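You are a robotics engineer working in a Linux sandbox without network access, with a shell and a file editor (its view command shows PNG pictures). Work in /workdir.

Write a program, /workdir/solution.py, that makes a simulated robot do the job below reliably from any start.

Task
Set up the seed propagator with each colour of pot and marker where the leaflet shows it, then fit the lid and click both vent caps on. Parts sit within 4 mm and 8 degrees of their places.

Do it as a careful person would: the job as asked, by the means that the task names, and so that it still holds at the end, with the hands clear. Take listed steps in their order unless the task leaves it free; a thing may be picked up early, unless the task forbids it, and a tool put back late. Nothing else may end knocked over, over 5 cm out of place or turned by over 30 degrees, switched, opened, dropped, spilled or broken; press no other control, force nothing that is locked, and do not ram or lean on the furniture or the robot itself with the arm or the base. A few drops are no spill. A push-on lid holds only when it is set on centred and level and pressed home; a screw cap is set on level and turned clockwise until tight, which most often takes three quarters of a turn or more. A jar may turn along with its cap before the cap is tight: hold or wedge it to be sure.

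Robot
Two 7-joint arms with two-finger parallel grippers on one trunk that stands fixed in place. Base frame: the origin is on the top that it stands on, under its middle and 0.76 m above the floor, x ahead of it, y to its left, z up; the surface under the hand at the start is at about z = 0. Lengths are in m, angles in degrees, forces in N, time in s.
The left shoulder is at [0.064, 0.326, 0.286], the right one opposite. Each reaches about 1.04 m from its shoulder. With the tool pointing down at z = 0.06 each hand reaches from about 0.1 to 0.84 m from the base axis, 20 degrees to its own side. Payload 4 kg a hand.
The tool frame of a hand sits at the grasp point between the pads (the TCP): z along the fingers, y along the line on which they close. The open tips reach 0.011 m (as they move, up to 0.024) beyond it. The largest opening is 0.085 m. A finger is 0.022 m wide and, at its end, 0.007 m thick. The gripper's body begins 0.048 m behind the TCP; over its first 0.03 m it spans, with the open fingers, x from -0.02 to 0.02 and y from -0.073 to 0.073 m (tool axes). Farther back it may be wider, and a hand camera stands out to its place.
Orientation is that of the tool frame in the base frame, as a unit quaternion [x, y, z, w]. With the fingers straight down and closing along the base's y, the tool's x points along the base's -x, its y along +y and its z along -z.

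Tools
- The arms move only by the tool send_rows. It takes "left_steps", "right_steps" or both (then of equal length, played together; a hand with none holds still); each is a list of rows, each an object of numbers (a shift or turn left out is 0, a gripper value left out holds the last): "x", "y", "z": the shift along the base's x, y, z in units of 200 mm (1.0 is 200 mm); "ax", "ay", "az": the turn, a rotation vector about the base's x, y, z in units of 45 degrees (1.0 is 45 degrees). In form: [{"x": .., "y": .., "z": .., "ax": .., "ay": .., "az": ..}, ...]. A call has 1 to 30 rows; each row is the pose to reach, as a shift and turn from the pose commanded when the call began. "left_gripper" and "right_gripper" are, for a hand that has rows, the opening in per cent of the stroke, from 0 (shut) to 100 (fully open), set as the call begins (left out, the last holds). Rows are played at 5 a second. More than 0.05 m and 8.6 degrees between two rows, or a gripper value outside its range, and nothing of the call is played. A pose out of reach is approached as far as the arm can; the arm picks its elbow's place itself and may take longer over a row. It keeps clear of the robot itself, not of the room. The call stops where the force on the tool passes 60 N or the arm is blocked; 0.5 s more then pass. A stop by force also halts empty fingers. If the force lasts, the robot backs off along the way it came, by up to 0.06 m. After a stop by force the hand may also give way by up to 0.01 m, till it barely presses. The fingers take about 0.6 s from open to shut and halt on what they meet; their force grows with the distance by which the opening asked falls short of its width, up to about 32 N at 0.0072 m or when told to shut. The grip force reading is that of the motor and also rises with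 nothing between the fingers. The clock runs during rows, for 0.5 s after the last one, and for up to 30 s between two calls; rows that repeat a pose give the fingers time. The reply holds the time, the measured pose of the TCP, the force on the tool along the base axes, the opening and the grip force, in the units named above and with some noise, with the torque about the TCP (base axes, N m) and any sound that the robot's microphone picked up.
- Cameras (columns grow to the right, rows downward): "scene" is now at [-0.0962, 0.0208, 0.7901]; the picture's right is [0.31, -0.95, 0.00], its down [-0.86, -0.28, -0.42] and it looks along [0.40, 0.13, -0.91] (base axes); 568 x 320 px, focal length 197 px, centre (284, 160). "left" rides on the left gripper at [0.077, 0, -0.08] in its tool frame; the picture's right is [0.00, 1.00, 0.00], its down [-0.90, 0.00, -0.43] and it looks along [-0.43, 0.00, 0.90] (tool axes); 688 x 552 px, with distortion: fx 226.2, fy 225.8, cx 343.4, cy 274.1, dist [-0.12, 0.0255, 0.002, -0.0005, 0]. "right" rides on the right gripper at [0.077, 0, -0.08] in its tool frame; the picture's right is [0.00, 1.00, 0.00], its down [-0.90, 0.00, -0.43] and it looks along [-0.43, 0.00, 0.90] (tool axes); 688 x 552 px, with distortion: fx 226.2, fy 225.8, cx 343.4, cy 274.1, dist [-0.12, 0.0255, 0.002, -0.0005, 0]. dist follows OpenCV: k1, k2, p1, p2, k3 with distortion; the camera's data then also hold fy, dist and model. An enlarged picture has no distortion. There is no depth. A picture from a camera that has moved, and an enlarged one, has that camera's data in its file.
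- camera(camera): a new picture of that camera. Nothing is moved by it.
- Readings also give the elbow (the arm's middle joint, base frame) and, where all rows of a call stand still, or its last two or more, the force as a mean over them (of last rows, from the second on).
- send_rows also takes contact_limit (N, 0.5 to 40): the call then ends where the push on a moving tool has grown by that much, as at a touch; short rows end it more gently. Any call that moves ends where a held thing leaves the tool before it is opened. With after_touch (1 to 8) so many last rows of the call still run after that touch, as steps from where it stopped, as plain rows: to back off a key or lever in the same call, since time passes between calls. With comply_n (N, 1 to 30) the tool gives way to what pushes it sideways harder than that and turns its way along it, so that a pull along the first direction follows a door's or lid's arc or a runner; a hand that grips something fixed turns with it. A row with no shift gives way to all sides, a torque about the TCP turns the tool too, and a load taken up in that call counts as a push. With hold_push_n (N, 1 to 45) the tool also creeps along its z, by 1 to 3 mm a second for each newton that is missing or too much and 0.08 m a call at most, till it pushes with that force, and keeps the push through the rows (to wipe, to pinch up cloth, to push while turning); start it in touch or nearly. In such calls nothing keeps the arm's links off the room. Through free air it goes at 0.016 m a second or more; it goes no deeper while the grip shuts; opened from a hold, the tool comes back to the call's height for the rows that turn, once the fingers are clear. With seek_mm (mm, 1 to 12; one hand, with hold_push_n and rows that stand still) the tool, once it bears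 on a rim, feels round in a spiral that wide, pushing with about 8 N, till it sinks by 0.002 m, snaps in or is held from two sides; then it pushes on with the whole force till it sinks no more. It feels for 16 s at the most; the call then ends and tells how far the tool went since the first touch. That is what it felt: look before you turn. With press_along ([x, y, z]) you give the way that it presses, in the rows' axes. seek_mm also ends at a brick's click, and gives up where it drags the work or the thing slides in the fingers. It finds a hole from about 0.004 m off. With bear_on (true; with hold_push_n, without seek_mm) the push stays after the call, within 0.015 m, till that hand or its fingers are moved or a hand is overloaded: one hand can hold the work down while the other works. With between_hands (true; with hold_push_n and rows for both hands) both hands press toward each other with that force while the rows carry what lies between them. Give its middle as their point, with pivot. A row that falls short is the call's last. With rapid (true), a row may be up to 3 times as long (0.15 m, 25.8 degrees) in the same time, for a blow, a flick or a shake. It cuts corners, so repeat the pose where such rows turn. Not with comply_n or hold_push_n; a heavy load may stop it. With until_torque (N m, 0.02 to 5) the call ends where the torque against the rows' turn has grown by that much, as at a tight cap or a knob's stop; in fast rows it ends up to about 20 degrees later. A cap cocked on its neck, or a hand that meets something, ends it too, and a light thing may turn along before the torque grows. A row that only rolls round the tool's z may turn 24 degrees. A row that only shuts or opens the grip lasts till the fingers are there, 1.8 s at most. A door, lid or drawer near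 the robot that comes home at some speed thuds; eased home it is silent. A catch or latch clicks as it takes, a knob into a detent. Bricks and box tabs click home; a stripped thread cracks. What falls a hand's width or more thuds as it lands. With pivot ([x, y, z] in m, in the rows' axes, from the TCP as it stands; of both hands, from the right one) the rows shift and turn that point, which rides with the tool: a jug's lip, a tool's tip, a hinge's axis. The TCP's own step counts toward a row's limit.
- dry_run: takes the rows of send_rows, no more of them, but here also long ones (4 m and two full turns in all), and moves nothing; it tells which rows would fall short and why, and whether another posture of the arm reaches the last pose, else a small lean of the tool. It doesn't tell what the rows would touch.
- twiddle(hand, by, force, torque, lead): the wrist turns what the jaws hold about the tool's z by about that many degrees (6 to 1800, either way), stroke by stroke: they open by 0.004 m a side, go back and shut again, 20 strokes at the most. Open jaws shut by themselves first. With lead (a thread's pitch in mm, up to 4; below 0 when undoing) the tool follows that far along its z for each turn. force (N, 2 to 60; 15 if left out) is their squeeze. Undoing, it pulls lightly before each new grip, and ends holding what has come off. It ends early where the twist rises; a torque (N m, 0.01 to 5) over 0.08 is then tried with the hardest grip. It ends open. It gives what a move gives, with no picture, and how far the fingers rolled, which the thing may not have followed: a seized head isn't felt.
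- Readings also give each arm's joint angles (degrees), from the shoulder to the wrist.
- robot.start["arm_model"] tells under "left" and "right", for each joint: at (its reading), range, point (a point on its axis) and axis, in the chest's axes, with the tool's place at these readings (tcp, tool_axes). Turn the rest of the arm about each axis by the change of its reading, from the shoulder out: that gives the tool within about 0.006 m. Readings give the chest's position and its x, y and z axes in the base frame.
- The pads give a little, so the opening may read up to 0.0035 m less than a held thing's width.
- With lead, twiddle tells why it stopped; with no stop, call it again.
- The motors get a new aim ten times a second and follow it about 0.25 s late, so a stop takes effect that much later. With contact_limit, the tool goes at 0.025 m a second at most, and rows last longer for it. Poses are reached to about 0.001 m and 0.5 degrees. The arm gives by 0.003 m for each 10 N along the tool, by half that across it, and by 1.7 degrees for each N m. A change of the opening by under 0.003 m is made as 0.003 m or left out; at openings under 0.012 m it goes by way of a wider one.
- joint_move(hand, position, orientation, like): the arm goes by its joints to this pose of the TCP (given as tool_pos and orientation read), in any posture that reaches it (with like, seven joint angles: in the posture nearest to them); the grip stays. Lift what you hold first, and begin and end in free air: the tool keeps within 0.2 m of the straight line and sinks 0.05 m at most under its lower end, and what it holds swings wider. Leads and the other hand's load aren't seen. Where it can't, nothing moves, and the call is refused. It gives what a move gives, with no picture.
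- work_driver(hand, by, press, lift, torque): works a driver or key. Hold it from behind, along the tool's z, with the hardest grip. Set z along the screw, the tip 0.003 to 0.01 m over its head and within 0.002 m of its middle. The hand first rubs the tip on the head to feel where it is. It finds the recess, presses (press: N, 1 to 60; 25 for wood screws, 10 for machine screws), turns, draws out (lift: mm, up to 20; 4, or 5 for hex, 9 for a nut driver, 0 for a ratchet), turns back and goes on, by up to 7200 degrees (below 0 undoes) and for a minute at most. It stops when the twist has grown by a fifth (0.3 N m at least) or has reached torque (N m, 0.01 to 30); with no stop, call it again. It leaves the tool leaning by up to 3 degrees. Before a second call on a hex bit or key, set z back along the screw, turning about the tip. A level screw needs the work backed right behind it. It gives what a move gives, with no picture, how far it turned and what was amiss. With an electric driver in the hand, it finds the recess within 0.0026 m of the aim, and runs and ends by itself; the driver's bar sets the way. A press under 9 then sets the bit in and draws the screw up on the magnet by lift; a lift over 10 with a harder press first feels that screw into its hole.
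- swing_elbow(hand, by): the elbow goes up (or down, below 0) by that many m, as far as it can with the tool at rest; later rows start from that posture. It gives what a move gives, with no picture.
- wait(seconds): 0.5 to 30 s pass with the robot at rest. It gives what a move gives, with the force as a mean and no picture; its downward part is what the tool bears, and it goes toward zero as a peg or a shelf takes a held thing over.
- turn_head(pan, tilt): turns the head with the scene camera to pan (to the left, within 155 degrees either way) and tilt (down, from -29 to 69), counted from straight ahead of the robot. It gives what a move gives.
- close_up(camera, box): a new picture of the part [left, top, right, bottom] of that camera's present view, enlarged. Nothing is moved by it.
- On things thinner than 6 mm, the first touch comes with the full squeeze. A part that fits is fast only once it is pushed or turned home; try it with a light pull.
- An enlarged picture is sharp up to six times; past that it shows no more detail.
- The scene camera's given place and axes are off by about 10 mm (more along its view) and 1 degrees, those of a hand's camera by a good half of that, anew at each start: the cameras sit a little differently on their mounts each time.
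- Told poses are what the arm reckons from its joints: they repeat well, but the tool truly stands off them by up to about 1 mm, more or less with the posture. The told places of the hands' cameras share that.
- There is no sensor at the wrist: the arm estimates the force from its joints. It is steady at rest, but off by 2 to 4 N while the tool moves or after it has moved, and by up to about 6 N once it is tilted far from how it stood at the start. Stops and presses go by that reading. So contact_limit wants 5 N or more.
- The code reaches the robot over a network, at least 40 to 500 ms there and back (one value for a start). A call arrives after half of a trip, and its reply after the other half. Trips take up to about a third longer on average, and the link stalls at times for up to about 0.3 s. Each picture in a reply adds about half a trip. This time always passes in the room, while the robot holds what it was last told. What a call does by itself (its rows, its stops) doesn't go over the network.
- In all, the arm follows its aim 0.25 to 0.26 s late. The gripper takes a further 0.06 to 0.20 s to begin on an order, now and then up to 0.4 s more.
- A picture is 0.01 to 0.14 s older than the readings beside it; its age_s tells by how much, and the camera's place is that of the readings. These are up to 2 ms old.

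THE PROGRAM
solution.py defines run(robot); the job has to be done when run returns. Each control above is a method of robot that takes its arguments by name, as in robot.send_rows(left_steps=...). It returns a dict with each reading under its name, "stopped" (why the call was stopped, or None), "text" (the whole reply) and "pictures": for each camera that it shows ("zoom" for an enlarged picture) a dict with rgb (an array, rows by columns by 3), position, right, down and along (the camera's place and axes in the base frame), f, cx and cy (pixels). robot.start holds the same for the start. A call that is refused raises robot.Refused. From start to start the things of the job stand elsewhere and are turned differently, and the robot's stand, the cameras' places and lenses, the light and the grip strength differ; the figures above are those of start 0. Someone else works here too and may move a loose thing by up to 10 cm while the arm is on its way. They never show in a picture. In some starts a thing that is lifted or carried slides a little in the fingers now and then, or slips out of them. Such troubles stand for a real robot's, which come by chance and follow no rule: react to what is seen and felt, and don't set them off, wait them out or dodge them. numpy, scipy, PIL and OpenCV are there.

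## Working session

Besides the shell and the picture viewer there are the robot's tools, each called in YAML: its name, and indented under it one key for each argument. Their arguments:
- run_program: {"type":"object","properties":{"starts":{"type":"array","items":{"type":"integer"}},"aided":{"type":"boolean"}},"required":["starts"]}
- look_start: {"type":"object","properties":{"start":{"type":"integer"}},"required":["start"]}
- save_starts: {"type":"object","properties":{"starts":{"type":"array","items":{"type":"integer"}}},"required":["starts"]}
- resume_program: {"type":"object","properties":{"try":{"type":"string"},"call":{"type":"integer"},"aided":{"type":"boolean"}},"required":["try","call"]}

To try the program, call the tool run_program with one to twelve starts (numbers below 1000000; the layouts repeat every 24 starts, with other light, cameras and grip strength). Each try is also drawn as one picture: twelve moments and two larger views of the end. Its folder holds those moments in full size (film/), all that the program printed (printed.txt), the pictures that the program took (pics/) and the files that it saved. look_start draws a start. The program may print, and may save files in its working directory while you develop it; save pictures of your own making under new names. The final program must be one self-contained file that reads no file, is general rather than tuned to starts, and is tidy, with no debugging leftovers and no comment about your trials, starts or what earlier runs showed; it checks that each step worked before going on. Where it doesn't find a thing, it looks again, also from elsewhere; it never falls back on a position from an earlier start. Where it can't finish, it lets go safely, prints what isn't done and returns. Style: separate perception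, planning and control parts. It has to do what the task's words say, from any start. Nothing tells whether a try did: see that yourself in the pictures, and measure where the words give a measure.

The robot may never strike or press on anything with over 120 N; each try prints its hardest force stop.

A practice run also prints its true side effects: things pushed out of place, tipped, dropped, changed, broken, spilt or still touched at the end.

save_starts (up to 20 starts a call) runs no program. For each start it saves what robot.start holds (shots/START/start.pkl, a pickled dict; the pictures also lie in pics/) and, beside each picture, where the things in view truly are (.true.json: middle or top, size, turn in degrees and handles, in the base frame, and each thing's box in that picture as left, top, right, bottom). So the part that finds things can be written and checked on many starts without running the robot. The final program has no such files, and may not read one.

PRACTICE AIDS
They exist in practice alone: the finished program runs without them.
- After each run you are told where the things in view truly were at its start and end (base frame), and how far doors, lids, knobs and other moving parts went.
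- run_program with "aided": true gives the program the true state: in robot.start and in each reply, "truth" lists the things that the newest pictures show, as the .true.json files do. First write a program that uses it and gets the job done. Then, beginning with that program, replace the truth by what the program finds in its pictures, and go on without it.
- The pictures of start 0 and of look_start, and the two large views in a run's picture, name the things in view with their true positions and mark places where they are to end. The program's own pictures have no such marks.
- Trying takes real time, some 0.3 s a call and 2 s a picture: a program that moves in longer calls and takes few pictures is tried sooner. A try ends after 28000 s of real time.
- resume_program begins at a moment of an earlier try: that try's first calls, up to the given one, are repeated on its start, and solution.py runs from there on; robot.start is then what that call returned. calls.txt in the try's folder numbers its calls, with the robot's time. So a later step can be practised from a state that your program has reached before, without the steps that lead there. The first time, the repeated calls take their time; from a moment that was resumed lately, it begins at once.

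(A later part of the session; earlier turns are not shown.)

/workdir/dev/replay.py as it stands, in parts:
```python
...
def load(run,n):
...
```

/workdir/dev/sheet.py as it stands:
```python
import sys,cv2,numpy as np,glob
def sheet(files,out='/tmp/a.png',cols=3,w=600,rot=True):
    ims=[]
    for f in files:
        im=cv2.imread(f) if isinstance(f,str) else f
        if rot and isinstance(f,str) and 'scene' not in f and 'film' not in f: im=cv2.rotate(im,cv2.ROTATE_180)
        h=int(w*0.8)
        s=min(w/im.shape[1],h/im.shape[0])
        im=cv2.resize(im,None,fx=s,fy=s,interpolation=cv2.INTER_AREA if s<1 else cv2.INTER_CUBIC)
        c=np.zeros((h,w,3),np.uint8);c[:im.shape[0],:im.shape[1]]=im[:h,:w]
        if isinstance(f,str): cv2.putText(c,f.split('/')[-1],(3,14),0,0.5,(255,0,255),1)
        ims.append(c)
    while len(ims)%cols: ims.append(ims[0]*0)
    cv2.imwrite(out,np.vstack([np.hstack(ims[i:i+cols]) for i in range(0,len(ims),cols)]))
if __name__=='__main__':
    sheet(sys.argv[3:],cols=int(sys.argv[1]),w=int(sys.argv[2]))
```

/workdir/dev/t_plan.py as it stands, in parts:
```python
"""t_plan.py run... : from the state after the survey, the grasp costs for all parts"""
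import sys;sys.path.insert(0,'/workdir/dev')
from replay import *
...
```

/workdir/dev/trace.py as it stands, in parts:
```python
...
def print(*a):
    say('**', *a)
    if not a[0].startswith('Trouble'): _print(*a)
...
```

run_program:
  starts: [1008,1009,1010,1011,1012,1013,1014,1015,1016,1017,1018,1019]

```text
start 1008: the program ran to its end; ended at 1382 s after 614 calls; force stops 0; side effects: none; picture: runs/024_start1008/film.png
truly, at the start (base frame, m): propagator base middle [0.284, 0.05, 0.017], turned -93.0 degrees; yellow seed pot middle [0.326, 0.499, 0.027], turned 79.0 degrees; lettuce plant marker middle [0.4, 0.284, 0.05], turned -90.0 degrees; blue seed pot middle [0.492, 0.32, 0.027], turned -71.0 degrees; kale plant marker middle [0.4, 0.408, 0.05], turned -90.0 degrees; white seed pot middle [0.167, 0.412, 0.037], turned -88.0 degrees; leek plant marker middle [0.4, 0.222, 0.05], turned -90.0 degrees; red seed pot middle [0.34, 0.297, 0.037], turned 35.0 degrees; pea plant marker middle [0.4, 0.346, 0.05], turned -90.0 degrees; propagator lid middle [0.276, -0.225, 0.074], turned -88.0 degrees; vent cap middle [0.147, 0.233, 0.018], turned -15.0 degrees; vent cap middle [0.269, 0.199, 0.018], turned 114.0 degrees; cosmos drawer middle [0.603, 0.435, 0.376], slid to 0.0 (shut 0.0, open 0.1); marigold drawer middle [0.603, 0.292, 0.376], slid to 0.0 (shut 0.0, open 0.1); sorrel drawer middle [0.603, 0.006, 0.376], slid to 0.0 (shut 0.0, open 0.1); fennel drawer middle [0.603, 0.149, 0.376], slid to 0.0 (shut 0.0, open 0.1)
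truly, at the end (base frame, m): propagator base middle [0.284, 0.051, 0.017], turned -93.0 degrees; yellow seed pot middle [0.361, 0.091, 0.043], turned 31.0 degrees; lettuce plant marker middle [0.312, 0.094, 0.056], turned -93.0 degrees; blue seed pot middle [0.356, 0.003, 0.043], turned -161.0 degrees; kale plant marker middle [0.308, 0.005, 0.056], turned -93.0 degrees; white seed pot middle [0.252, 0.096, 0.043], turned 21.0 degrees; leek plant marker middle [0.204, 0.098, 0.056], turned -93.0 degrees; red seed pot middle [0.248, 0.008, 0.043], turned -72.0 degrees; pea plant marker middle [0.2, 0.011, 0.056], turned 87.0 degrees; propagator lid middle [0.284, 0.051, 0.08], turned -93.0 degrees; vent cap middle [0.359, 0.048, 0.126], turned -55.0 degrees; vent cap middle [0.21, 0.054, 0.126], turned 112.0 degrees; marigold drawer middle [0.603, 0.292, 0.376], slid to 0.0 (shut 0.0, open 0.1); seed pot board middle [0.285, 0.315, 0.012], turned -90.0 degrees; fennel drawer middle [0.603, 0.149, 0.376], slid to 0.0 (shut 0.0, open 0.1); lid board middle [0.276, -0.226, 0.005], turned -88.0 degrees
truly, parts that move: cosmos drawer slides from 0 (shut) to 100 (open) mm: 0 at the start, 0 to 0 on the way, 0 at the end; marigold drawer slides from 0 (shut) to 100 (open) mm: 0 at the start, 0 to 0 on the way, 0 at the end; sorrel drawer slides from 0 (shut) to 100 (open) mm: 0 at the start, 0 to 0 on the way, 0 at the end; fennel drawer slides from 0 (shut) to 100 (open) mm: 0 at the start, 0 to 0 on the way, 0 at the end
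Trouble: the yellow pot has slipped from the fingers.
Trouble: the white pot has slipped from the fingers.
Trouble: the red pot has slipped from the fingers.
Trouble: the red pot is not where it was.
Trouble: the red marker is not where it was.
Trouble: the red marker is not where it was.
Done: pots, markers, lid and both vent caps are fitted.

start 1009: the simulator could not run this start; take another

start 1010: the program ran to its end; ended at 886 s after 414 calls; force stops 0; side effects: none; picture: runs/024_start1010/film.png
truly, at the start (base frame, m): propagator base middle [0.302, 0.081, 0.017], turned -85.0 degrees; yellow seed pot middle [0.329, 0.488, 0.037], turned -1.0 degrees; lettuce plant marker middle [0.396, 0.36, 0.05], turned -89.0 degrees; blue seed pot middle [0.207, 0.391, 0.037], turned 12.0 degrees; kale plant marker middle [0.394, 0.484, 0.05], turned -89.0 degrees; white seed pot middle [0.173, 0.502, 0.037], turned 90.0 degrees; leek plant marker middle [0.397, 0.298, 0.05], turned -89.0 degrees; red seed pot middle [0.292, 0.404, 0.037], turned 155.0 degrees; pea plant marker middle [0.395, 0.422, 0.05], turned -89.0 degrees; propagator lid middle [0.253, -0.208, 0.074], turned 81.0 degrees; vent cap middle [0.13, 0.149, 0.008], turned 7.0 degrees; vent cap middle [0.134, 0.267, 0.015], turned -73.0 degrees; leaflet middle [0.553, 0.111, 0.133], turned -91.0 degrees; seed pot board middle [0.28, 0.389, 0.012], turned -89.0 degrees; lid board middle [0.285, -0.185, 0.005], turned -90.0 degrees
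truly, at the end (base frame, m): propagator base middle [0.303, 0.082, 0.017], turned -85.0 degrees; yellow seed pot middle [0.372, 0.132, 0.043], turned -69.0 degrees; lettuce plant marker middle [0.323, 0.127, 0.056], turned -84.0 degrees; blue seed pot middle [0.381, 0.045, 0.043], turned 32.0 degrees; kale plant marker middle [0.332, 0.041, 0.056], turned -85.0 degrees; white seed pot middle [0.265, 0.122, 0.043], turned 65.0 degrees; leek plant marker middle [0.216, 0.117, 0.056], turned -84.0 degrees; red seed pot middle [0.273, 0.034, 0.043], turned 145.0 degrees; pea plant marker middle [0.225, 0.029, 0.056], turned -85.0 degrees; propagator lid middle [0.302, 0.083, 0.08], turned 95.0 degrees; vent cap middle [0.227, 0.076, 0.126], turned -168.0 degrees; vent cap middle [0.376, 0.09, 0.126], turned -161.0 degrees; yellow t-shirt middle [0.312, -0.465, 0.035], its own corners (two of the hem, then the upper outer ends) [[0.296, -0.511, 0.006], [0.3, -0.446, 0.005], [0.297, -0.379, 0.005], [0.352, -0.525, 0.005]], the middle of its top edge [0.315, -0.417, 0.036], 20% lying open; seed pot board middle [0.28, 0.389, 0.012], turned -89.0 degrees; ironing tub middle [0.3, -0.465, 0.035], turned -90.0 degrees; lid board middle [0.285, -0.185, 0.005], turned -90.0 degrees
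truly, parts that move: cosmos drawer slides from 0 (shut) to 100 (open) mm: 0 at the start, 0 to 0 on the way, 0 at the end; fennel drawer slides from 0 (shut) to 100 (open) mm: 0 at the start, 0 to 0 on the way, 0 at the end
Trouble: the yellow pot has moved.
Trouble: the white marker is not where it was.
Done: pots, markers, lid and both vent caps are fitted.

start 1011: the program ran to its end; ended at 872 s after 443 calls; force stops 0; side effects: none; picture: runs/024_start1011/film.png
truly, at the start (base frame, m): propagator base middle [0.293, 0.001, 0.017], turned -93.0 degrees; yellow seed pot middle [0.301, 0.438, 0.027], turned 174.0 degrees; lettuce plant marker middle [0.4, 0.234, 0.05], turned -90.0 degrees; blue seed pot middle [0.159, 0.427, 0.027], turned 153.0 degrees; kale plant marker middle [0.4, 0.358, 0.05], turned -90.0 degrees; white seed pot middle [0.415, 0.445, 0.027], turned -133.0 degrees; leek plant marker middle [0.4, 0.172, 0.05], turned -90.0 degrees; red seed pot middle [0.312, 0.238, 0.037], turned 82.0 degrees; pea plant marker middle [0.4, 0.296, 0.05], turned -90.0 degrees; propagator lid middle [0.257, -0.279, 0.074], turned 176.0 degrees; vent cap middle [0.121, 0.055, 0.008], turned 7.0 degrees; vent cap middle [0.189, 0.186, 0.018], turned -157.0 degrees; marigold drawer middle [0.603, 0.241, 0.376], slid to 0.0 (shut 0.0, open 0.1); cosmos drawer middle [0.603, 0.384, 0.376], slid to 0.0 (shut 0.0, open 0.1); sorrel drawer middle [0.603, -0.045, 0.376], slid to 0.0 (shut 0.0, open 0.1); fennel drawer middle [0.603, 0.098, 0.376], slid to 0.0 (shut 0.0, open 0.1)
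truly, at the end (base frame, m): propagator base middle [0.293, 0.001, 0.017], turned -93.0 degrees; yellow seed pot middle [0.37, 0.04, 0.043], turned -173.0 degrees; lettuce plant marker middle [0.321, 0.044, 0.056], turned -93.0 degrees; blue seed pot middle [0.365, -0.047, 0.043], turned -165.0 degrees; kale plant marker middle [0.316, -0.045, 0.056], turned -93.0 degrees; white seed pot middle [0.262, 0.046, 0.043], turned -151.0 degrees; leek plant marker middle [0.213, 0.049, 0.056], turned -93.0 degrees; red seed pot middle [0.257, -0.042, 0.043], turned 111.0 degrees; pea plant marker middle [0.208, -0.039, 0.056], turned -93.0 degrees; propagator lid middle [0.294, 0.001, 0.08], turned -93.0 degrees; vent cap middle [0.219, 0.005, 0.126], turned -130.0 degrees; vent cap middle [0.369, -0.003, 0.126], turned -165.0 degrees; marigold drawer middle [0.603, 0.241, 0.376], slid to 0.0 (shut 0.0, open 0.1); lid board middle [0.3, -0.263, 0.005], turned -90.0 degrees; seed pot board middle [0.285, 0.265, 0.012], turned -90.0 degrees; fennel drawer middle [0.603, 0.098, 0.376], slid to 0.0 (shut 0.0, open 0.1)
truly, parts that move: marigold drawer slides from 0 (shut) to 100 (open) mm: 0 at the start, 0 to 0 on the way, 0 at the end; cosmos drawer slides from 0 (shut) to 100 (open) mm: 0 at the start, 0 to 0 on the way, 0 at the end; sorrel drawer slides from 0 (shut) to 100 (open) mm: 0 at the start, 0 to 0 on the way, 0 at the end; fennel drawer slides from 0 (shut) to 100 (open) mm: 0 at the start, 0 to 0 on the way, 0 at the end
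Trouble: the red pot has slipped from the fingers.
Trouble: the white marker is not where it was.
Done: pots, markers, lid and both vent caps are fitted.

start 1012: the program ran to its end; ended at 875 s after 403 calls; force stops 0; side effects: none; picture: runs/024_start1012/film.png
truly, at the start (base frame, m): propagator base middle [0.304, -0.005, 0.017], turned -88.0 degrees; yellow seed pot middle [0.246, 0.441, 0.027], turned -106.0 degrees; lettuce plant marker middle [0.4, 0.234, 0.05], turned -90.0 degrees; blue seed pot middle [0.487, 0.346, 0.027], turned 149.0 degrees; kale plant marker middle [0.4, 0.358, 0.05], turned -90.0 degrees; white seed pot middle [0.164, 0.338, 0.037], turned -69.0 degrees; leek plant marker middle [0.4, 0.172, 0.05], turned -90.0 degrees; red seed pot middle [0.344, 0.305, 0.037], turned 121.0 degrees; pea plant marker middle [0.4, 0.296, 0.05], turned -90.0 degrees; propagator lid middle [0.231, -0.251, 0.074], turned -177.0 degrees; vent cap middle [0.31, 0.196, 0.018], turned -54.0 degrees; vent cap middle [0.215, 0.173, 0.018], turned -90.0 degrees; marigold drawer middle [0.603, 0.241, 0.376], slid to 0.0 (shut 0.0, open 0.1); cosmos drawer middle [0.603, 0.384, 0.376], slid to 0.0 (shut 0.0, open 0.1); sorrel drawer middle [0.603, -0.045, 0.376], slid to 0.0 (shut 0.0, open 0.1); leaflet middle [0.556, -0.026, 0.133], turned -92.0 degrees
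truly, at the end (base frame, m): propagator base middle [0.305, -0.005, 0.017], turned -88.0 degrees; yellow seed pot middle [0.377, 0.042, 0.043], turned -88.0 degrees; lettuce plant marker middle [0.328, 0.04, 0.056], turned -88.0 degrees; blue seed pot middle [0.381, -0.046, 0.043], turned 63.0 degrees; kale plant marker middle [0.332, -0.048, 0.056], turned -87.0 degrees; white seed pot middle [0.269, 0.038, 0.043], turned -54.0 degrees; leek plant marker middle [0.22, 0.036, 0.056], turned -88.0 degrees; red seed pot middle [0.272, -0.05, 0.043], turned 18.0 degrees; pea plant marker middle [0.225, -0.052, 0.056], turned -88.0 degrees; propagator lid middle [0.305, -0.004, 0.08], turned 92.0 degrees; vent cap middle [0.38, -0.002, 0.126], turned -76.0 degrees; vent cap middle [0.23, -0.007, 0.126], turned -118.0 degrees; lid board middle [0.285, -0.285, 0.005], turned -90.0 degrees; seed pot board middle [0.285, 0.265, 0.012], turned -90.0 degrees; fennel drawer middle [0.603, 0.098, 0.376], slid to 0.0 (shut 0.0, open 0.1); yellow t-shirt middle [0.312, -0.565, 0.035], its own corners (two of the hem, then the upper outer ends) [[0.296, -0.611, 0.006], [0.3, -0.546, 0.005], [0.297, -0.479, 0.005], [0.351, -0.626, 0.005]], the middle of its top edge [0.314, -0.517, 0.036], 20% lying open
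truly, parts that move: marigold drawer slides from 0 (shut) to 100 (open) mm: 0 at the start, 0 to 0 on the way, 0 at the end; cosmos drawer slides from 0 (shut) to 100 (open) mm: 0 at the start, 0 to 0 on the way, 0 at the end; sorrel drawer slides from 0 (shut) to 100 (open) mm: 0 at the start, 0 to 0 on the way, 0 at the end; fennel drawer slides from 0 (shut) to 100 (open) mm: 0 at the start, 0 to 0 on the way, 0 at the end
Trouble: the white pot has moved.
Done: pots, markers, lid and both vent caps are fitted.

start 1013: the simulator could not run this start; take another

start 1014: the simulator could not run this start; take another

start 1015: the program ran to its end; ended at 6701 s after 1648 calls; force stops 0; side effects: seed pot leek on the floor; picture: runs/024_start1015/film.png
truly, at the start (base frame, m): propagator base middle [0.3, -0.004, 0.017], turned -87.0 degrees; yellow seed pot middle [0.342, 0.437, 0.027], turned 83.0 degrees; lettuce plant marker middle [0.4, 0.234, 0.05], turned -90.0 degrees; blue seed pot middle [0.206, 0.342, 0.037], turned 3.0 degrees; kale plant marker middle [0.4, 0.358, 0.05], turned -90.0 degrees; white seed pot middle [0.116, 0.221, 0.032], turned 140.0 degrees; leek plant marker middle [0.4, 0.172, 0.05], turned -90.0 degrees; red seed pot middle [0.289, 0.28, 0.037], turned -143.0 degrees; pea plant marker middle [0.4, 0.296, 0.05], turned -90.0 degrees; propagator lid middle [0.287, -0.277, 0.074], turned -90.0 degrees; vent cap middle [0.29, 0.153, 0.018], turned 58.0 degrees; vent cap middle [0.123, 0.091, 0.008], turned 5.0 degrees; marigold drawer middle [0.603, 0.241, 0.376], slid to 0.0 (shut 0.0, open 0.1); sorrel drawer middle [0.603, -0.045, 0.376], slid to 0.0 (shut 0.0, open 0.1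); leaflet middle [0.551, -0.01, 0.133], turned -90.0 degrees; fennel drawer middle [0.603, 0.098, 0.376], slid to 0.0 (shut 0.0, open 0.1)
truly, at the end (base frame, m): propagator base middle [0.3, -0.004, 0.017], turned -87.0 degrees; yellow seed pot middle [0.371, 0.044, 0.043], turned -34.0 degrees; lettuce plant marker middle [0.4, 0.234, 0.05], turned -90.0 degrees; blue seed pot middle [0.377, -0.043, 0.043], turned -98.0 degrees; kale plant marker middle [0.372, 0.362, 0.012], turned -164.0 degrees; leek plant marker middle [0.4, 0.172, 0.05], turned -90.0 degrees; red seed pot middle [0.269, -0.05, 0.043], turned -140.0 degrees; pea plant marker middle [0.219, -0.053, 0.056], turned -86.0 degrees; propagator lid middle [0.287, -0.277, 0.074], turned -90.0 degrees; vent cap middle [0.29, 0.153, 0.018], turned 58.0 degrees; vent cap middle [0.123, 0.091, 0.008], turned 5.0 degrees; cosmos drawer middle [0.603, 0.384, 0.376], slid to 0.0 (shut 0.0, open 0.1); marigold drawer middle [0.603, 0.241, 0.376], slid to 0.0 (shut 0.0, open 0.1); lid board middle [0.287, -0.277, 0.005], turned -90.0 degrees; seed pot board middle [0.285, 0.265, 0.012], turned -90.0 degrees; yellow t-shirt middle [0.312, -0.565, 0.035], its own corners (two of the hem, then the upper outer ends) [[0.296, -0.611, 0.006], [0.3, -0.546, 0.005], [0.297, -0.479, 0.005], [0.351, -0.626, 0.005]], the middle of its top edge [0.314, -0.517, 0.036], 20% lying open
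truly, parts that move: marigold drawer slides from 0 (shut) to 100 (open) mm: 0 at the start, 0 to 0 on the way, 0 at the end; sorrel drawer slides from 0 (shut) to 100 (open) mm: 0 at the start, 0 to 0 on the way, 0 at the end; fennel drawer slides from 0 (shut) to 100 (open) mm: 0 at the start, 0 to 0 on the way, 0 at the end; cosmos drawer slides from 0 (shut) to 100 (open) mm: 0 at the start, 0 to 0 on the way, 0 at the end
Trouble: the white pot has slipped from the fingers.
Trouble: no clear way for the left arm.
Trouble: the white pot has slipped from the fingers.
Trouble: the white pot is not where it was.
Trouble: the white pot is not where it was.
Trouble: not found: white pot.
Trouble: not found: white pot.
Putting off the white pot.
Trouble: the yellow marker is not where it was.
Putting off the yellow marker.
Trouble: the blue marker has slipped from the fingers.
Putting off the blue marker.
Trouble: the white marker is not where it was.
Putting off the white marker.
Stopped: not all parts could be fitted.
Not done: white pot, white marker, blue marker, yellow marker, lid, vent cap 1, vent cap 2.

start 1016: the simulator could not run this start; take another

start 1017: the simulator could not run this start; take another

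start 1018: the simulator could not run this start; take another

start 1019: the simulator could not run this start; take another
```

```bash
cd /workdir; ls runs | grep 024; for r in runs/024_*; do echo "$r: $(ls $r | tr '\n' ' ') pics=$(ls $r/pics 2>/dev/null | wc -l) $(stat -c %y $r | cut -c6-19)"; done; ps aux --sort=-rss | head -8; free -m; df -h /workdir /tmp | cat; du -sh runs
```

```text
024_start1008
024_start1009
024_start1010
024_start1011
024_start1012
024_start1013
024_start1014
024_start1015
024_start1016
024_start1017
024_start1018
024_start1019
runs/024_start1008: calls.txt film film.png pics printed.txt solution.py  pics=436 12-31 14:25:36
runs/024_start1009: pics printed.txt solution.py  pics=62 12-31 13:43:08
runs/024_start1010: calls.txt film film.png pics printed.txt solution.py  pics=246 12-31 14:14:38
runs/024_start1011: calls.txt film film.png pics printed.txt solution.py  pics=268 12-31 14:14:38
runs/024_start1012: calls.txt film film.png pics printed.txt solution.py  pics=246 12-31 14:14:35
runs/024_start1013: pics printed.txt solution.py  pics=88 12-31 13:42:54
runs/024_start1014: pics printed.txt solution.py  pics=68 12-31 13:43:08
runs/024_start1015: calls.txt film film.png pics printed.txt solution.py  pics=2232 12-31 16:39:03
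runs/024_start1016: pics printed.txt solution.py  pics=58 12-31 13:43:27
runs/024_start1017: pics printed.txt solution.py  pics=72 12-31 13:42:54
runs/024_start1018: pics printed.txt solution.py  pics=66 12-31 13:43:24
runs/024_start1019: pics printed.txt solution.py  pics=62 12-31 13:43:08
USER       PID %CPU %MEM    VSZ   RSS TTY      STAT START   TIME COMMAND
root         1  0.5  0.3  66248 14508 ?        S<Ll Dec30   7:16 /process_api --firecracker-init --addr 0.0.0.0:2024 --max-ws-buffer-size 32768 --block-local-connections --log-vsock-port 5002 --control-vsock-port 5001 --listen-vsock-port 2024 --tcp-readiness-only --auth-required
agent    21038  0.0  0.1   7112  4216 ?        R    17:16   0:00 ps aux --sort=-rss
agent      451  0.0  0.0   6788  3912 ?        Ss   Dec30   0:00 bash /dev/fd/3
agent    20924  0.0  0.0   6788  3904 ?        S    17:16   0:00 bash /dev/fd/3
agent    20925  0.0  0.0   6528  3688 ?        S    17:16   0:00 bash /dev/fd/3
agent    21039  0.0  0.0   7696  3236 ?        S    17:16   0:00 head -8
               total        used        free      shared  buff/cache   available
Mem:            3984         281        3765          13         122        3702
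Swap:              0           0           0
Filesystem      Size  Used Avail Use% Mounted on
/dev/vda        252G   17G   65G  20% /
/dev/vda        252G   17G   65G  20% /
15G	runs
```

View /workdir/runs/024_start1015/film.png

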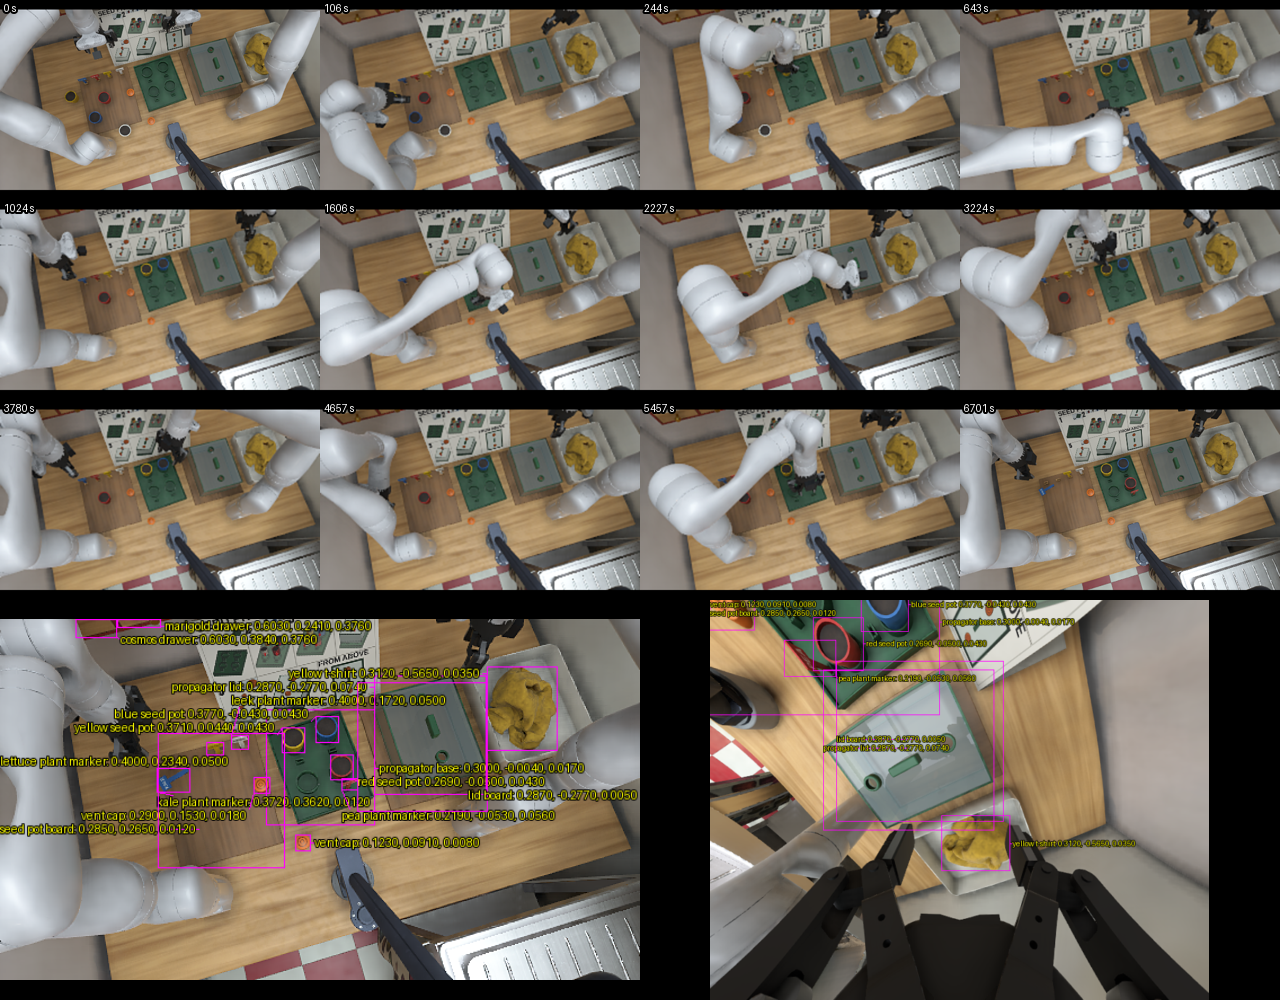

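```bash
cd /workdir && cat dev/replay.py; head -c 1500 runs/024_start1015/calls.txt; echo; awk '{d=$2-p; p=$2; if(d>6) print $0, d}' runs/024_start1012/calls.txt | head -50
```

```text
"""rebuild the job state and picture of a traced run"""
import pickle,glob,cv2,numpy as np,os
from sol import *
import fake
np.set_printoptions(precision=1,suppress=True,linewidth=200)
def yaw_of(T): return np.arctan2(T[1, 0], T[0, 0])
def tw(T): return to_twist(T)/np.repeat([MM,DEG],3)
_jobs={}
def numbers(run): return sorted(int(f[-8:-4]) for f in glob.glob(f'/workdir/runs/{run}/p[0-9]*.pkl'))
def load(run,n):
    d=pickle.load(open(f'/workdir/runs/{run}/p{n:04d}.pkl','rb'))
    k=int(run.split('start')[1])%24
    if run not in _jobs:
        j=_jobs[run]=Job(fake.Stub(k))
        for a in j.arms:
            import json
            dd=json.load(open(f'/workdir/runs/{run}/pics/000_{a.side}.json'));dd['rgb']=cv2.imread(f'/workdir/runs/{run}/pics/000_{a.side}.png')[:,:,::-1]
            j.eyes.gains[a]=Picture(dd).white_balance()
    j=_jobs[run];b=j.bench;by={t.name:t for t in b.things}
    for t in b.things: t.carrier=None;t.local,t.lost=d['things'][t.name]
    for a in j.arms:
        a.frame,a.joints,a.opening,ld=d['arms'][a.side];a.load=by.get(ld)
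        if a.load: a.load.ride_on(a);a.hold=Hold(a.opening,0,0)
    arm=[a for a in j.arms if a.side==d['side']][0];j.eyes.mounts[arm]=d['mount'];b.ends=d['ends'] if isinstance(d['ends'],tuple) else (d['ends']['right'],d['ends']['left'])
    b.holders=[Body('holder',f,[HOLDER]) for f in d['holders']]
    data=dict(d['data']);data['rgb']=cv2.imdecode(data.pop('png'),1)
    j.by,j.truth,j.wide=by,d['truth'],data.get('dist') is not None
    return j,arm,j.eyes.picture(arm,data)
def true_frames(j,th):
    ts=j.truth.get('caps',[]) if th.shape is CAP else [j.truth[th.name]] if th.name in j.truth else []
    out=[]
    for t in ts:
        c=np.array(t['centre'])
        if th.shape is LEAFLET: out.append(shift(*c)@turn(Z,t['yaw']*DEG)@shift(0,-.026,0)@turn(X,-27*DEG)@shift(*-th.shape.middle))
        else: out.append(fake.true_frame(th,t))
    return out
def bgr(pic): return cv2.rotate((np.clip(pic.rgb[:,:,::-1],0,1)*255).astype(np.uint8),cv2.ROTATE_180)
def grey(m): return cv2.rotate(cv2.cvtColor((np.clip(m,0,1)*255).astype(np.uint8),cv2.COLOR_GRAY2BGR),cv2.ROTATE_180)
1 2.7 s joint_move
2 5.4 s joint_move
3 8.0 s joint_move
4 8.4 s camera
5 12.6 s close_up
6 14.1 s joint_move
7 16.8 s joint_move
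8 19.4 s joint_move
9 19.9 s close_up
10 21.2 s joint_move
11 25.8 s joint_move
12 26.2 s close_up
13 27.6 s joint_move
14 32.4 s joint_move
15 32.8 s close_up
16 34.2 s joint_move
17 37.0 s joint_move
18 37.4 s close_up
19 41.4 s joint_move
20 44.1 s joint_move
21 46.8 s joint_move
22 47.2 s close_up
23 49.0 s joint_move
24 54.5 s joint_move
25 59.9 s joint_move
26 60.3 s close_up
27 62.1 s joint_move
28 64.8 s joint_move
29 65.2 s close_up
30 67.0 s joint_move
31 71.1 s joint_move
32 71.5 s close_up
33 75.9 s joint_move
34 77.8 s joint_move
35 82.1 s joint_move
36 82.5 s camera
37 83.9 s close_up
38 86.6 s close_up
39 93.5 s close_up
40 94.7 s close_up
41 96.0 s close_up
42 97.3 s close_up
43 99.5 s close_up
44 102.8 s close_up
45 104.5 s close_up
46 105.6 s close_up
47 110.8 s close_up
48 112.1 s close_up
49 113.5 s close_up
50 114.7 s close_up
51 116.7 s close_up
52 117.8 s close_up
53 119.1 s close_up
54 120.4 s close_up
55 123.4 s close_up
56 127.1 s close_up
57 132.9 s close_up
58 133.9 s close_up
59 135.1 s close_up
60 137.8 s joint_move
61 140.1 s joint_move
62 143.3 s joint_move
63 146.4 s joint_move
64 146.8 s camera
65 149.3 s close_up
66 149.9 s close_up
67 157.1 s joint_move
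68 159.9 s joint_move
69 163.2 s joint_move
70 166.5 s joint_move
71 167.2 s camera
72 173.4 s joint_move
73 176.2 s joint_move
74 180.1 s joint_move
75 180.7 s c
45 99.7 s close_up 6.9
74 181.3 s joint_move 18.5
137 331.4 s close_up 17.3
138 338.1 s joint_move 6.7
163 392.7 s joint_move 8.4
294 646.3 s joint_move 10.1
332 734.6 s joint_move 6.7
```

```bash
cd /workdir && ls runs/024_start1015/pics | grep png | sed -n 55,125p | tr '\n' ' '; echo; sed -n 120,260p runs/024_start1015/calls.txt | awk '{printf "%s:%s:%s ", $1,int($2),substr($4,1,5)}'; ls runs/024_start1015/film
```

```text
1020_zoom.png 1021_zoom.png 1022_zoom.png 1023_zoom.png 1024_zoom.png 1025_zoom.png 1026_zoom.png 1027_zoom.png 1030_right.png 1031_zoom.png 1032_zoom.png 1033_zoom.png 1034_zoom.png 1035_zoom.png 1037_zoom.png 1038_zoom.png 1039_zoom.png 1040_zoom.png 1041_zoom.png 1042_zoom.png 1043_zoom.png 1046_left.png 1047_zoom.png 1048_zoom.png 1049_zoom.png 1050_zoom.png 1051_zoom.png 1052_zoom.png 1053_zoom.png 1056_left.png 1057_zoom.png 1058_zoom.png 1059_zoom.png 105_zoom.png 1060_zoom.png 1061_zoom.png 1062_zoom.png 1063_zoom.png 1064_zoom.png 1065_zoom.png 1066_zoom.png 1067_zoom.png 1068_zoom.png 1071_right.png 1072_zoom.png 1073_zoom.png 1074_zoom.png 1075_zoom.png 1076_zoom.png 1077_zoom.png 1078_zoom.png 1079_zoom.png 1080_zoom.png 1081_zoom.png 1082_zoom.png 1083_zoom.png 1087_left.png 1088_zoom.png 1089_zoom.png 1090_zoom.png 1091_zoom.png 1092_zoom.png 1093_zoom.png 1098_left.png 1099_zoom.png 109_zoom.png 1100_zoom.png 1101_zoom.png 1102_zoom.png 1103_zoom.png 1104_zoom.png 
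120:299:close 121:301:send_ 122:304:send_ 123:305:close 124:306:send_ 125:310:send_ 126:312:send_ 127:315:send_ 128:317:send_ 129:317:close 130:322:joint 131:327:joint 132:328:send_ 133:329:close 134:331:send_ 135:335:send_ 136:336:close 137:338:send_ 138:340:send_ 139:344:joint 140:347:joint 141:352:joint 142:358:joint 143:358:camer 144:378:close 145:381:joint 146:384:joint 147:384:camer 148:399:close 149:426:joint 150:430:joint 151:433:joint 152:436:joint 153:440:joint 154:444:joint 155:446:send_ 156:447:close 157:448:send_ 158:453:send_ 159:457:send_ 160:458:send_ 161:460:joint 162:467:joint 163:472:joint 164:475:joint 165:475:camer 166:486:close 167:489:joint 168:492:joint 169:495:joint 170:498:joint 171:500:send_ 172:501:close 173:503:send_ 174:507:send_ 175:508:close 176:510:send_ 177:512:send_ 178:514:joint 179:527:joint 180:535:joint 181:537:joint 182:540:joint 183:541:camer 184:555:close 185:557:close 186:562:close 187:570:close 188:573:close 189:579:close 190:582:close 191:585:close 192:587:joint 193:592:joint 194:596:joint 195:596:camer 196:608:close 197:613:close 198:615:close 199:621:close 200:623:close 201:625:close 202:627:close 203:632:close 204:637:joint 205:640:joint 206:642:joint 207:645:joint 208:650:joint 209:651:camer 210:671:close 211:674:close 212:676:close 213:682:close 214:684:close 215:691:close 216:693:close 217:696:joint 218:699:joint 219:703:joint 220:703:camer 221:713:close 222:715:close 223:722:close 224:727:close 225:732:close 226:734:close 227:738:joint 228:741:joint 229:744:joint 230:745:camer 231:762:close 232:770:close 233:779:close 234:781:close 235:783:close 236:791:close 237:794:joint 238:798:joint 239:798:camer 240:812:close 241:814:close 242:817:close 243:823:close 244:825:close 245:826:close 246:828:close 247:836:close 248:837:close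 249:840:joint 250:845:joint 251:849:joint 252:850:camer 253:866:close 254:868:close 255:869:close 256:871:close 257:880:close 258:882:close 259:884:close 260:886:close 00_0s.png
01_106s.png
02_244s.png
03_643s.png
04_1024s.png
05_1606s.png
06_2227s.png
07_3224s.png
08_3780s.png
09_4657s.png
10_5457s.png
11_6701s.png
```

```bash
cd /workdir && cat > dev/raw.py <<'E'
"""raw.py run from to [cols]: the program's own pictures (pics/) between two call numbers"""
import sys,glob,cv2,os
sys.path.insert(0,'/workdir/dev')
from sheet import sheet
run,a,b=sys.argv[1],int(sys.argv[2]),int(sys.argv[3]);ims=[]
for n,f in sorted((int(os.path.basename(f).split('_')[0]),f) for f in glob.glob(f'/workdir/runs/{run}/pics/*.png')):
    if a<=n<=b:
        im=cv2.rotate(cv2.imread(f),cv2.ROTATE_180);cv2.putText(im,os.path.basename(f)[:-4],(10,40),0,1.3,(0,0,255),3);ims.append(im)
c=int(sys.argv[4]) if len(sys.argv)>4 else 4
sheet(ims,'/tmp/a.png',c,1500//c)
E
python3 - <<'E'
import glob,os,json
L=sorted((int(os.path.basename(f).split('_')[0]),f) for f in glob.glob('/workdir/runs/024_start1015/pics/*.json'))
for n,f in L[45:80]:
    d=json.load(open(f));print(os.path.basename(f),d['position'],d['along'])
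E
python3 dev/raw.py 024_start1015 128 186 4
```

```text
118_zoom.json [0.4287, -0.0056, 0.221] [-0.3271, 0.2776, -0.9034]
121_zoom.json [0.4295, -0.0064, 0.1711] [-0.3303, 0.2826, -0.9005]
128_zoom.json [0.43, -0.0058, 0.2188] [-0.3299, 0.2806, -0.9013]
138_zoom.json [0.1685, 0.4085, 0.2159] [0.2173, -0.3748, -0.9013]
141_zoom.json [0.1657, 0.41, 0.141] [0.2172, -0.3746, -0.9014]
150_zoom.json [0.4489, -0.0187, 0.22] [-0.4076, -0.1367, -0.9028]
151_zoom.json [0.4489, -0.0187, 0.2199] [-0.4077, -0.1368, -0.9028]
154_zoom.json [0.4501, -0.0195, 0.1691] [-0.4098, -0.1331, -0.9025]
161_zoom.json [0.4505, -0.0177, 0.2163] [-0.4103, -0.1436, -0.9006]
166_zoom.json [0.1975, 0.1866, 0.1909] [-0.5788, 0.2115, -0.7875]
169_zoom.json [0.1969, 0.193, 0.1153] [-0.5856, 0.2126, -0.7822]
177_left.json [0.1548, 0.2215, 0.3577] [0.1845, -0.0005, -0.9829]
178_zoom.json [0.1548, 0.2215, 0.3577] [0.1846, -0.0005, -0.9829]
182_left.json [0.0825, 0.2237, 0.3573] [0.1779, -0.0629, -0.9821]
183_zoom.json [0.0825, 0.2237, 0.3573] [0.1781, -0.0629, -0.9821]
193_zoom.json [-0.0788, 0.2371, 0.1295] [0.9973, 0.0011, -0.0734]
203_left.json [0.0031, 0.2386, 0.358] [0.091, -0.1606, -0.9829]
204_zoom.json [0.0031, 0.2386, 0.358] [0.0911, -0.1607, -0.9829]
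211_zoom.json [-0.0512, 0.2549, 0.2091] [0.5064, -0.1022, -0.8562]
214_zoom.json [-0.0463, 0.2368, 0.137] [0.5067, -0.1024, -0.8561]
224_left.json [0.0104, 0.2287, 0.3567] [0.0767, -0.425, -0.9019]
225_zoom.json [0.0103, 0.2287, 0.3567] [0.0767, -0.4248, -0.902]
226_zoom.json [0.0103, 0.2287, 0.3567] [0.0767, -0.4248, -0.902]
227_zoom.json [0.0103, 0.2287, 0.3567] [0.0768, -0.4248, -0.902]
228_zoom.json [0.0103, 0.2287, 0.3567] [0.0768, -0.4248, -0.902]
230_zoom.json [0.0103, 0.2287, 0.3567] [0.0768, -0.4248, -0.902]
231_zoom.json [0.0103, 0.2287, 0.3567] [0.0768, -0.4248, -0.902]
232_zoom.json [0.0103, 0.2287, 0.3567] [0.0768, -0.4249, -0.902]
233_zoom.json [0.0103, 0.2287, 0.3567] [0.0768, -0.4248, -0.902]
237_left.json [-0.1252, 0.176, 0.3297] [0.6519, -0.0001, -0.7584]
238_zoom.json [-0.1252, 0.176, 0.3297] [0.6518, -0.0002, -0.7585]
240_zoom.json [-0.1252, 0.176, 0.3297] [0.6518, -0.0002, -0.7585]
241_zoom.json [-0.1252, 0.176, 0.3297] [0.6518, -0.0002, -0.7585]
242_zoom.json [-0.1252, 0.176, 0.3297] [0.6518, -0.0002, -0.7585]
243_zoom.json [-0.1252, 0.176, 0.3297] [0.6518, -0.0001, -0.7584]
```

View /tmp/a.png

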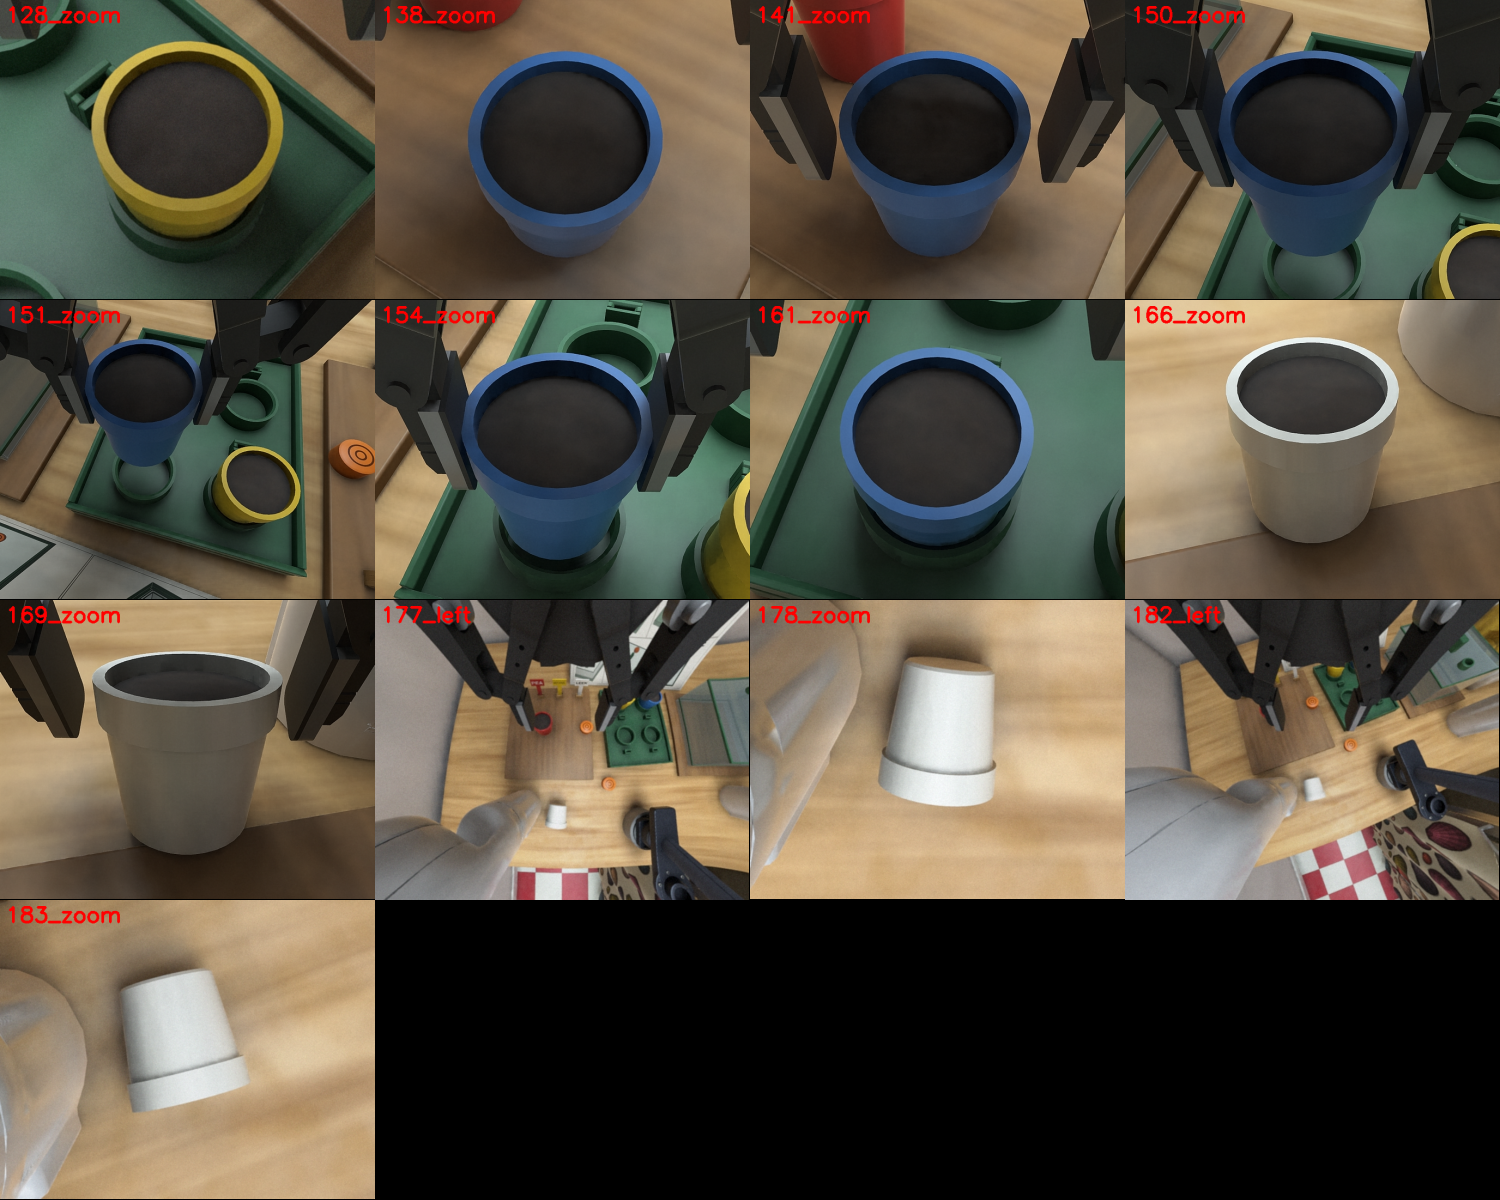

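```bash
cd /workdir && python3 dev/raw.py 024_start1015 193 240 4; cat runs/024_start1015/printed.txt | head -3; sed -n 112,182p runs/024_start1015/calls.txt | awk '{printf "%s:%s:%s ", $1,$2,substr($4,1,5)}'
```

```text
Trouble: the white pot has slipped from the fingers.
Trouble: no clear way for the left arm.
Trouble: the white pot has slipped from the fingers.
112:281.7:send_ 113:283.8:send_ 114:285.8:joint 115:289.7:joint 116:292.1:joint 117:294.5:joint 118:297.4:joint 119:298.1:close 120:299.0:close 121:301.0:send_ 122:304.4:send_ 123:305.0:close 124:306.8:send_ 125:310.0:send_ 126:312.9:send_ 127:315.2:send_ 128:317.3:send_ 129:317.9:close 130:322.9:joint 131:327.2:joint 132:328.9:send_ 133:329.5:close 134:331.4:send_ 135:335.8:send_ 136:336.5:close 137:338.7:send_ 138:340.7:send_ 139:344.2:joint 140:347.3:joint 141:352.6:joint 142:358.0:joint 143:358.6:camer 144:378.8:close 145:381.7:joint 146:384.0:joint 147:384.6:camer 148:399.8:close 149:426.6:joint 150:430.6:joint 151:433.5:joint 152:436.4:joint 153:440.4:joint 154:444.2:joint 155:446.3:send_ 156:447.0:close 157:448.8:send_ 158:453.8:send_ 159:457.0:send_ 160:458.9:send_ 161:460.4:joint 162:467.1:joint 163:472.3:joint 164:475.0:joint 165:475.6:camer 166:486.6:close 167:489.7:joint 168:492.2:joint 169:495.9:joint 170:498.3:joint 171:500.5:send_ 172:501.1:close 173:503.1:send_ 174:507.4:send_ 175:508.0:close 176:510.4:send_ 177:512.6:send_ 178:514.4:joint 179:527.7:joint 180:535.9:joint 181:537.4:joint 182:540.9:joint 
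```

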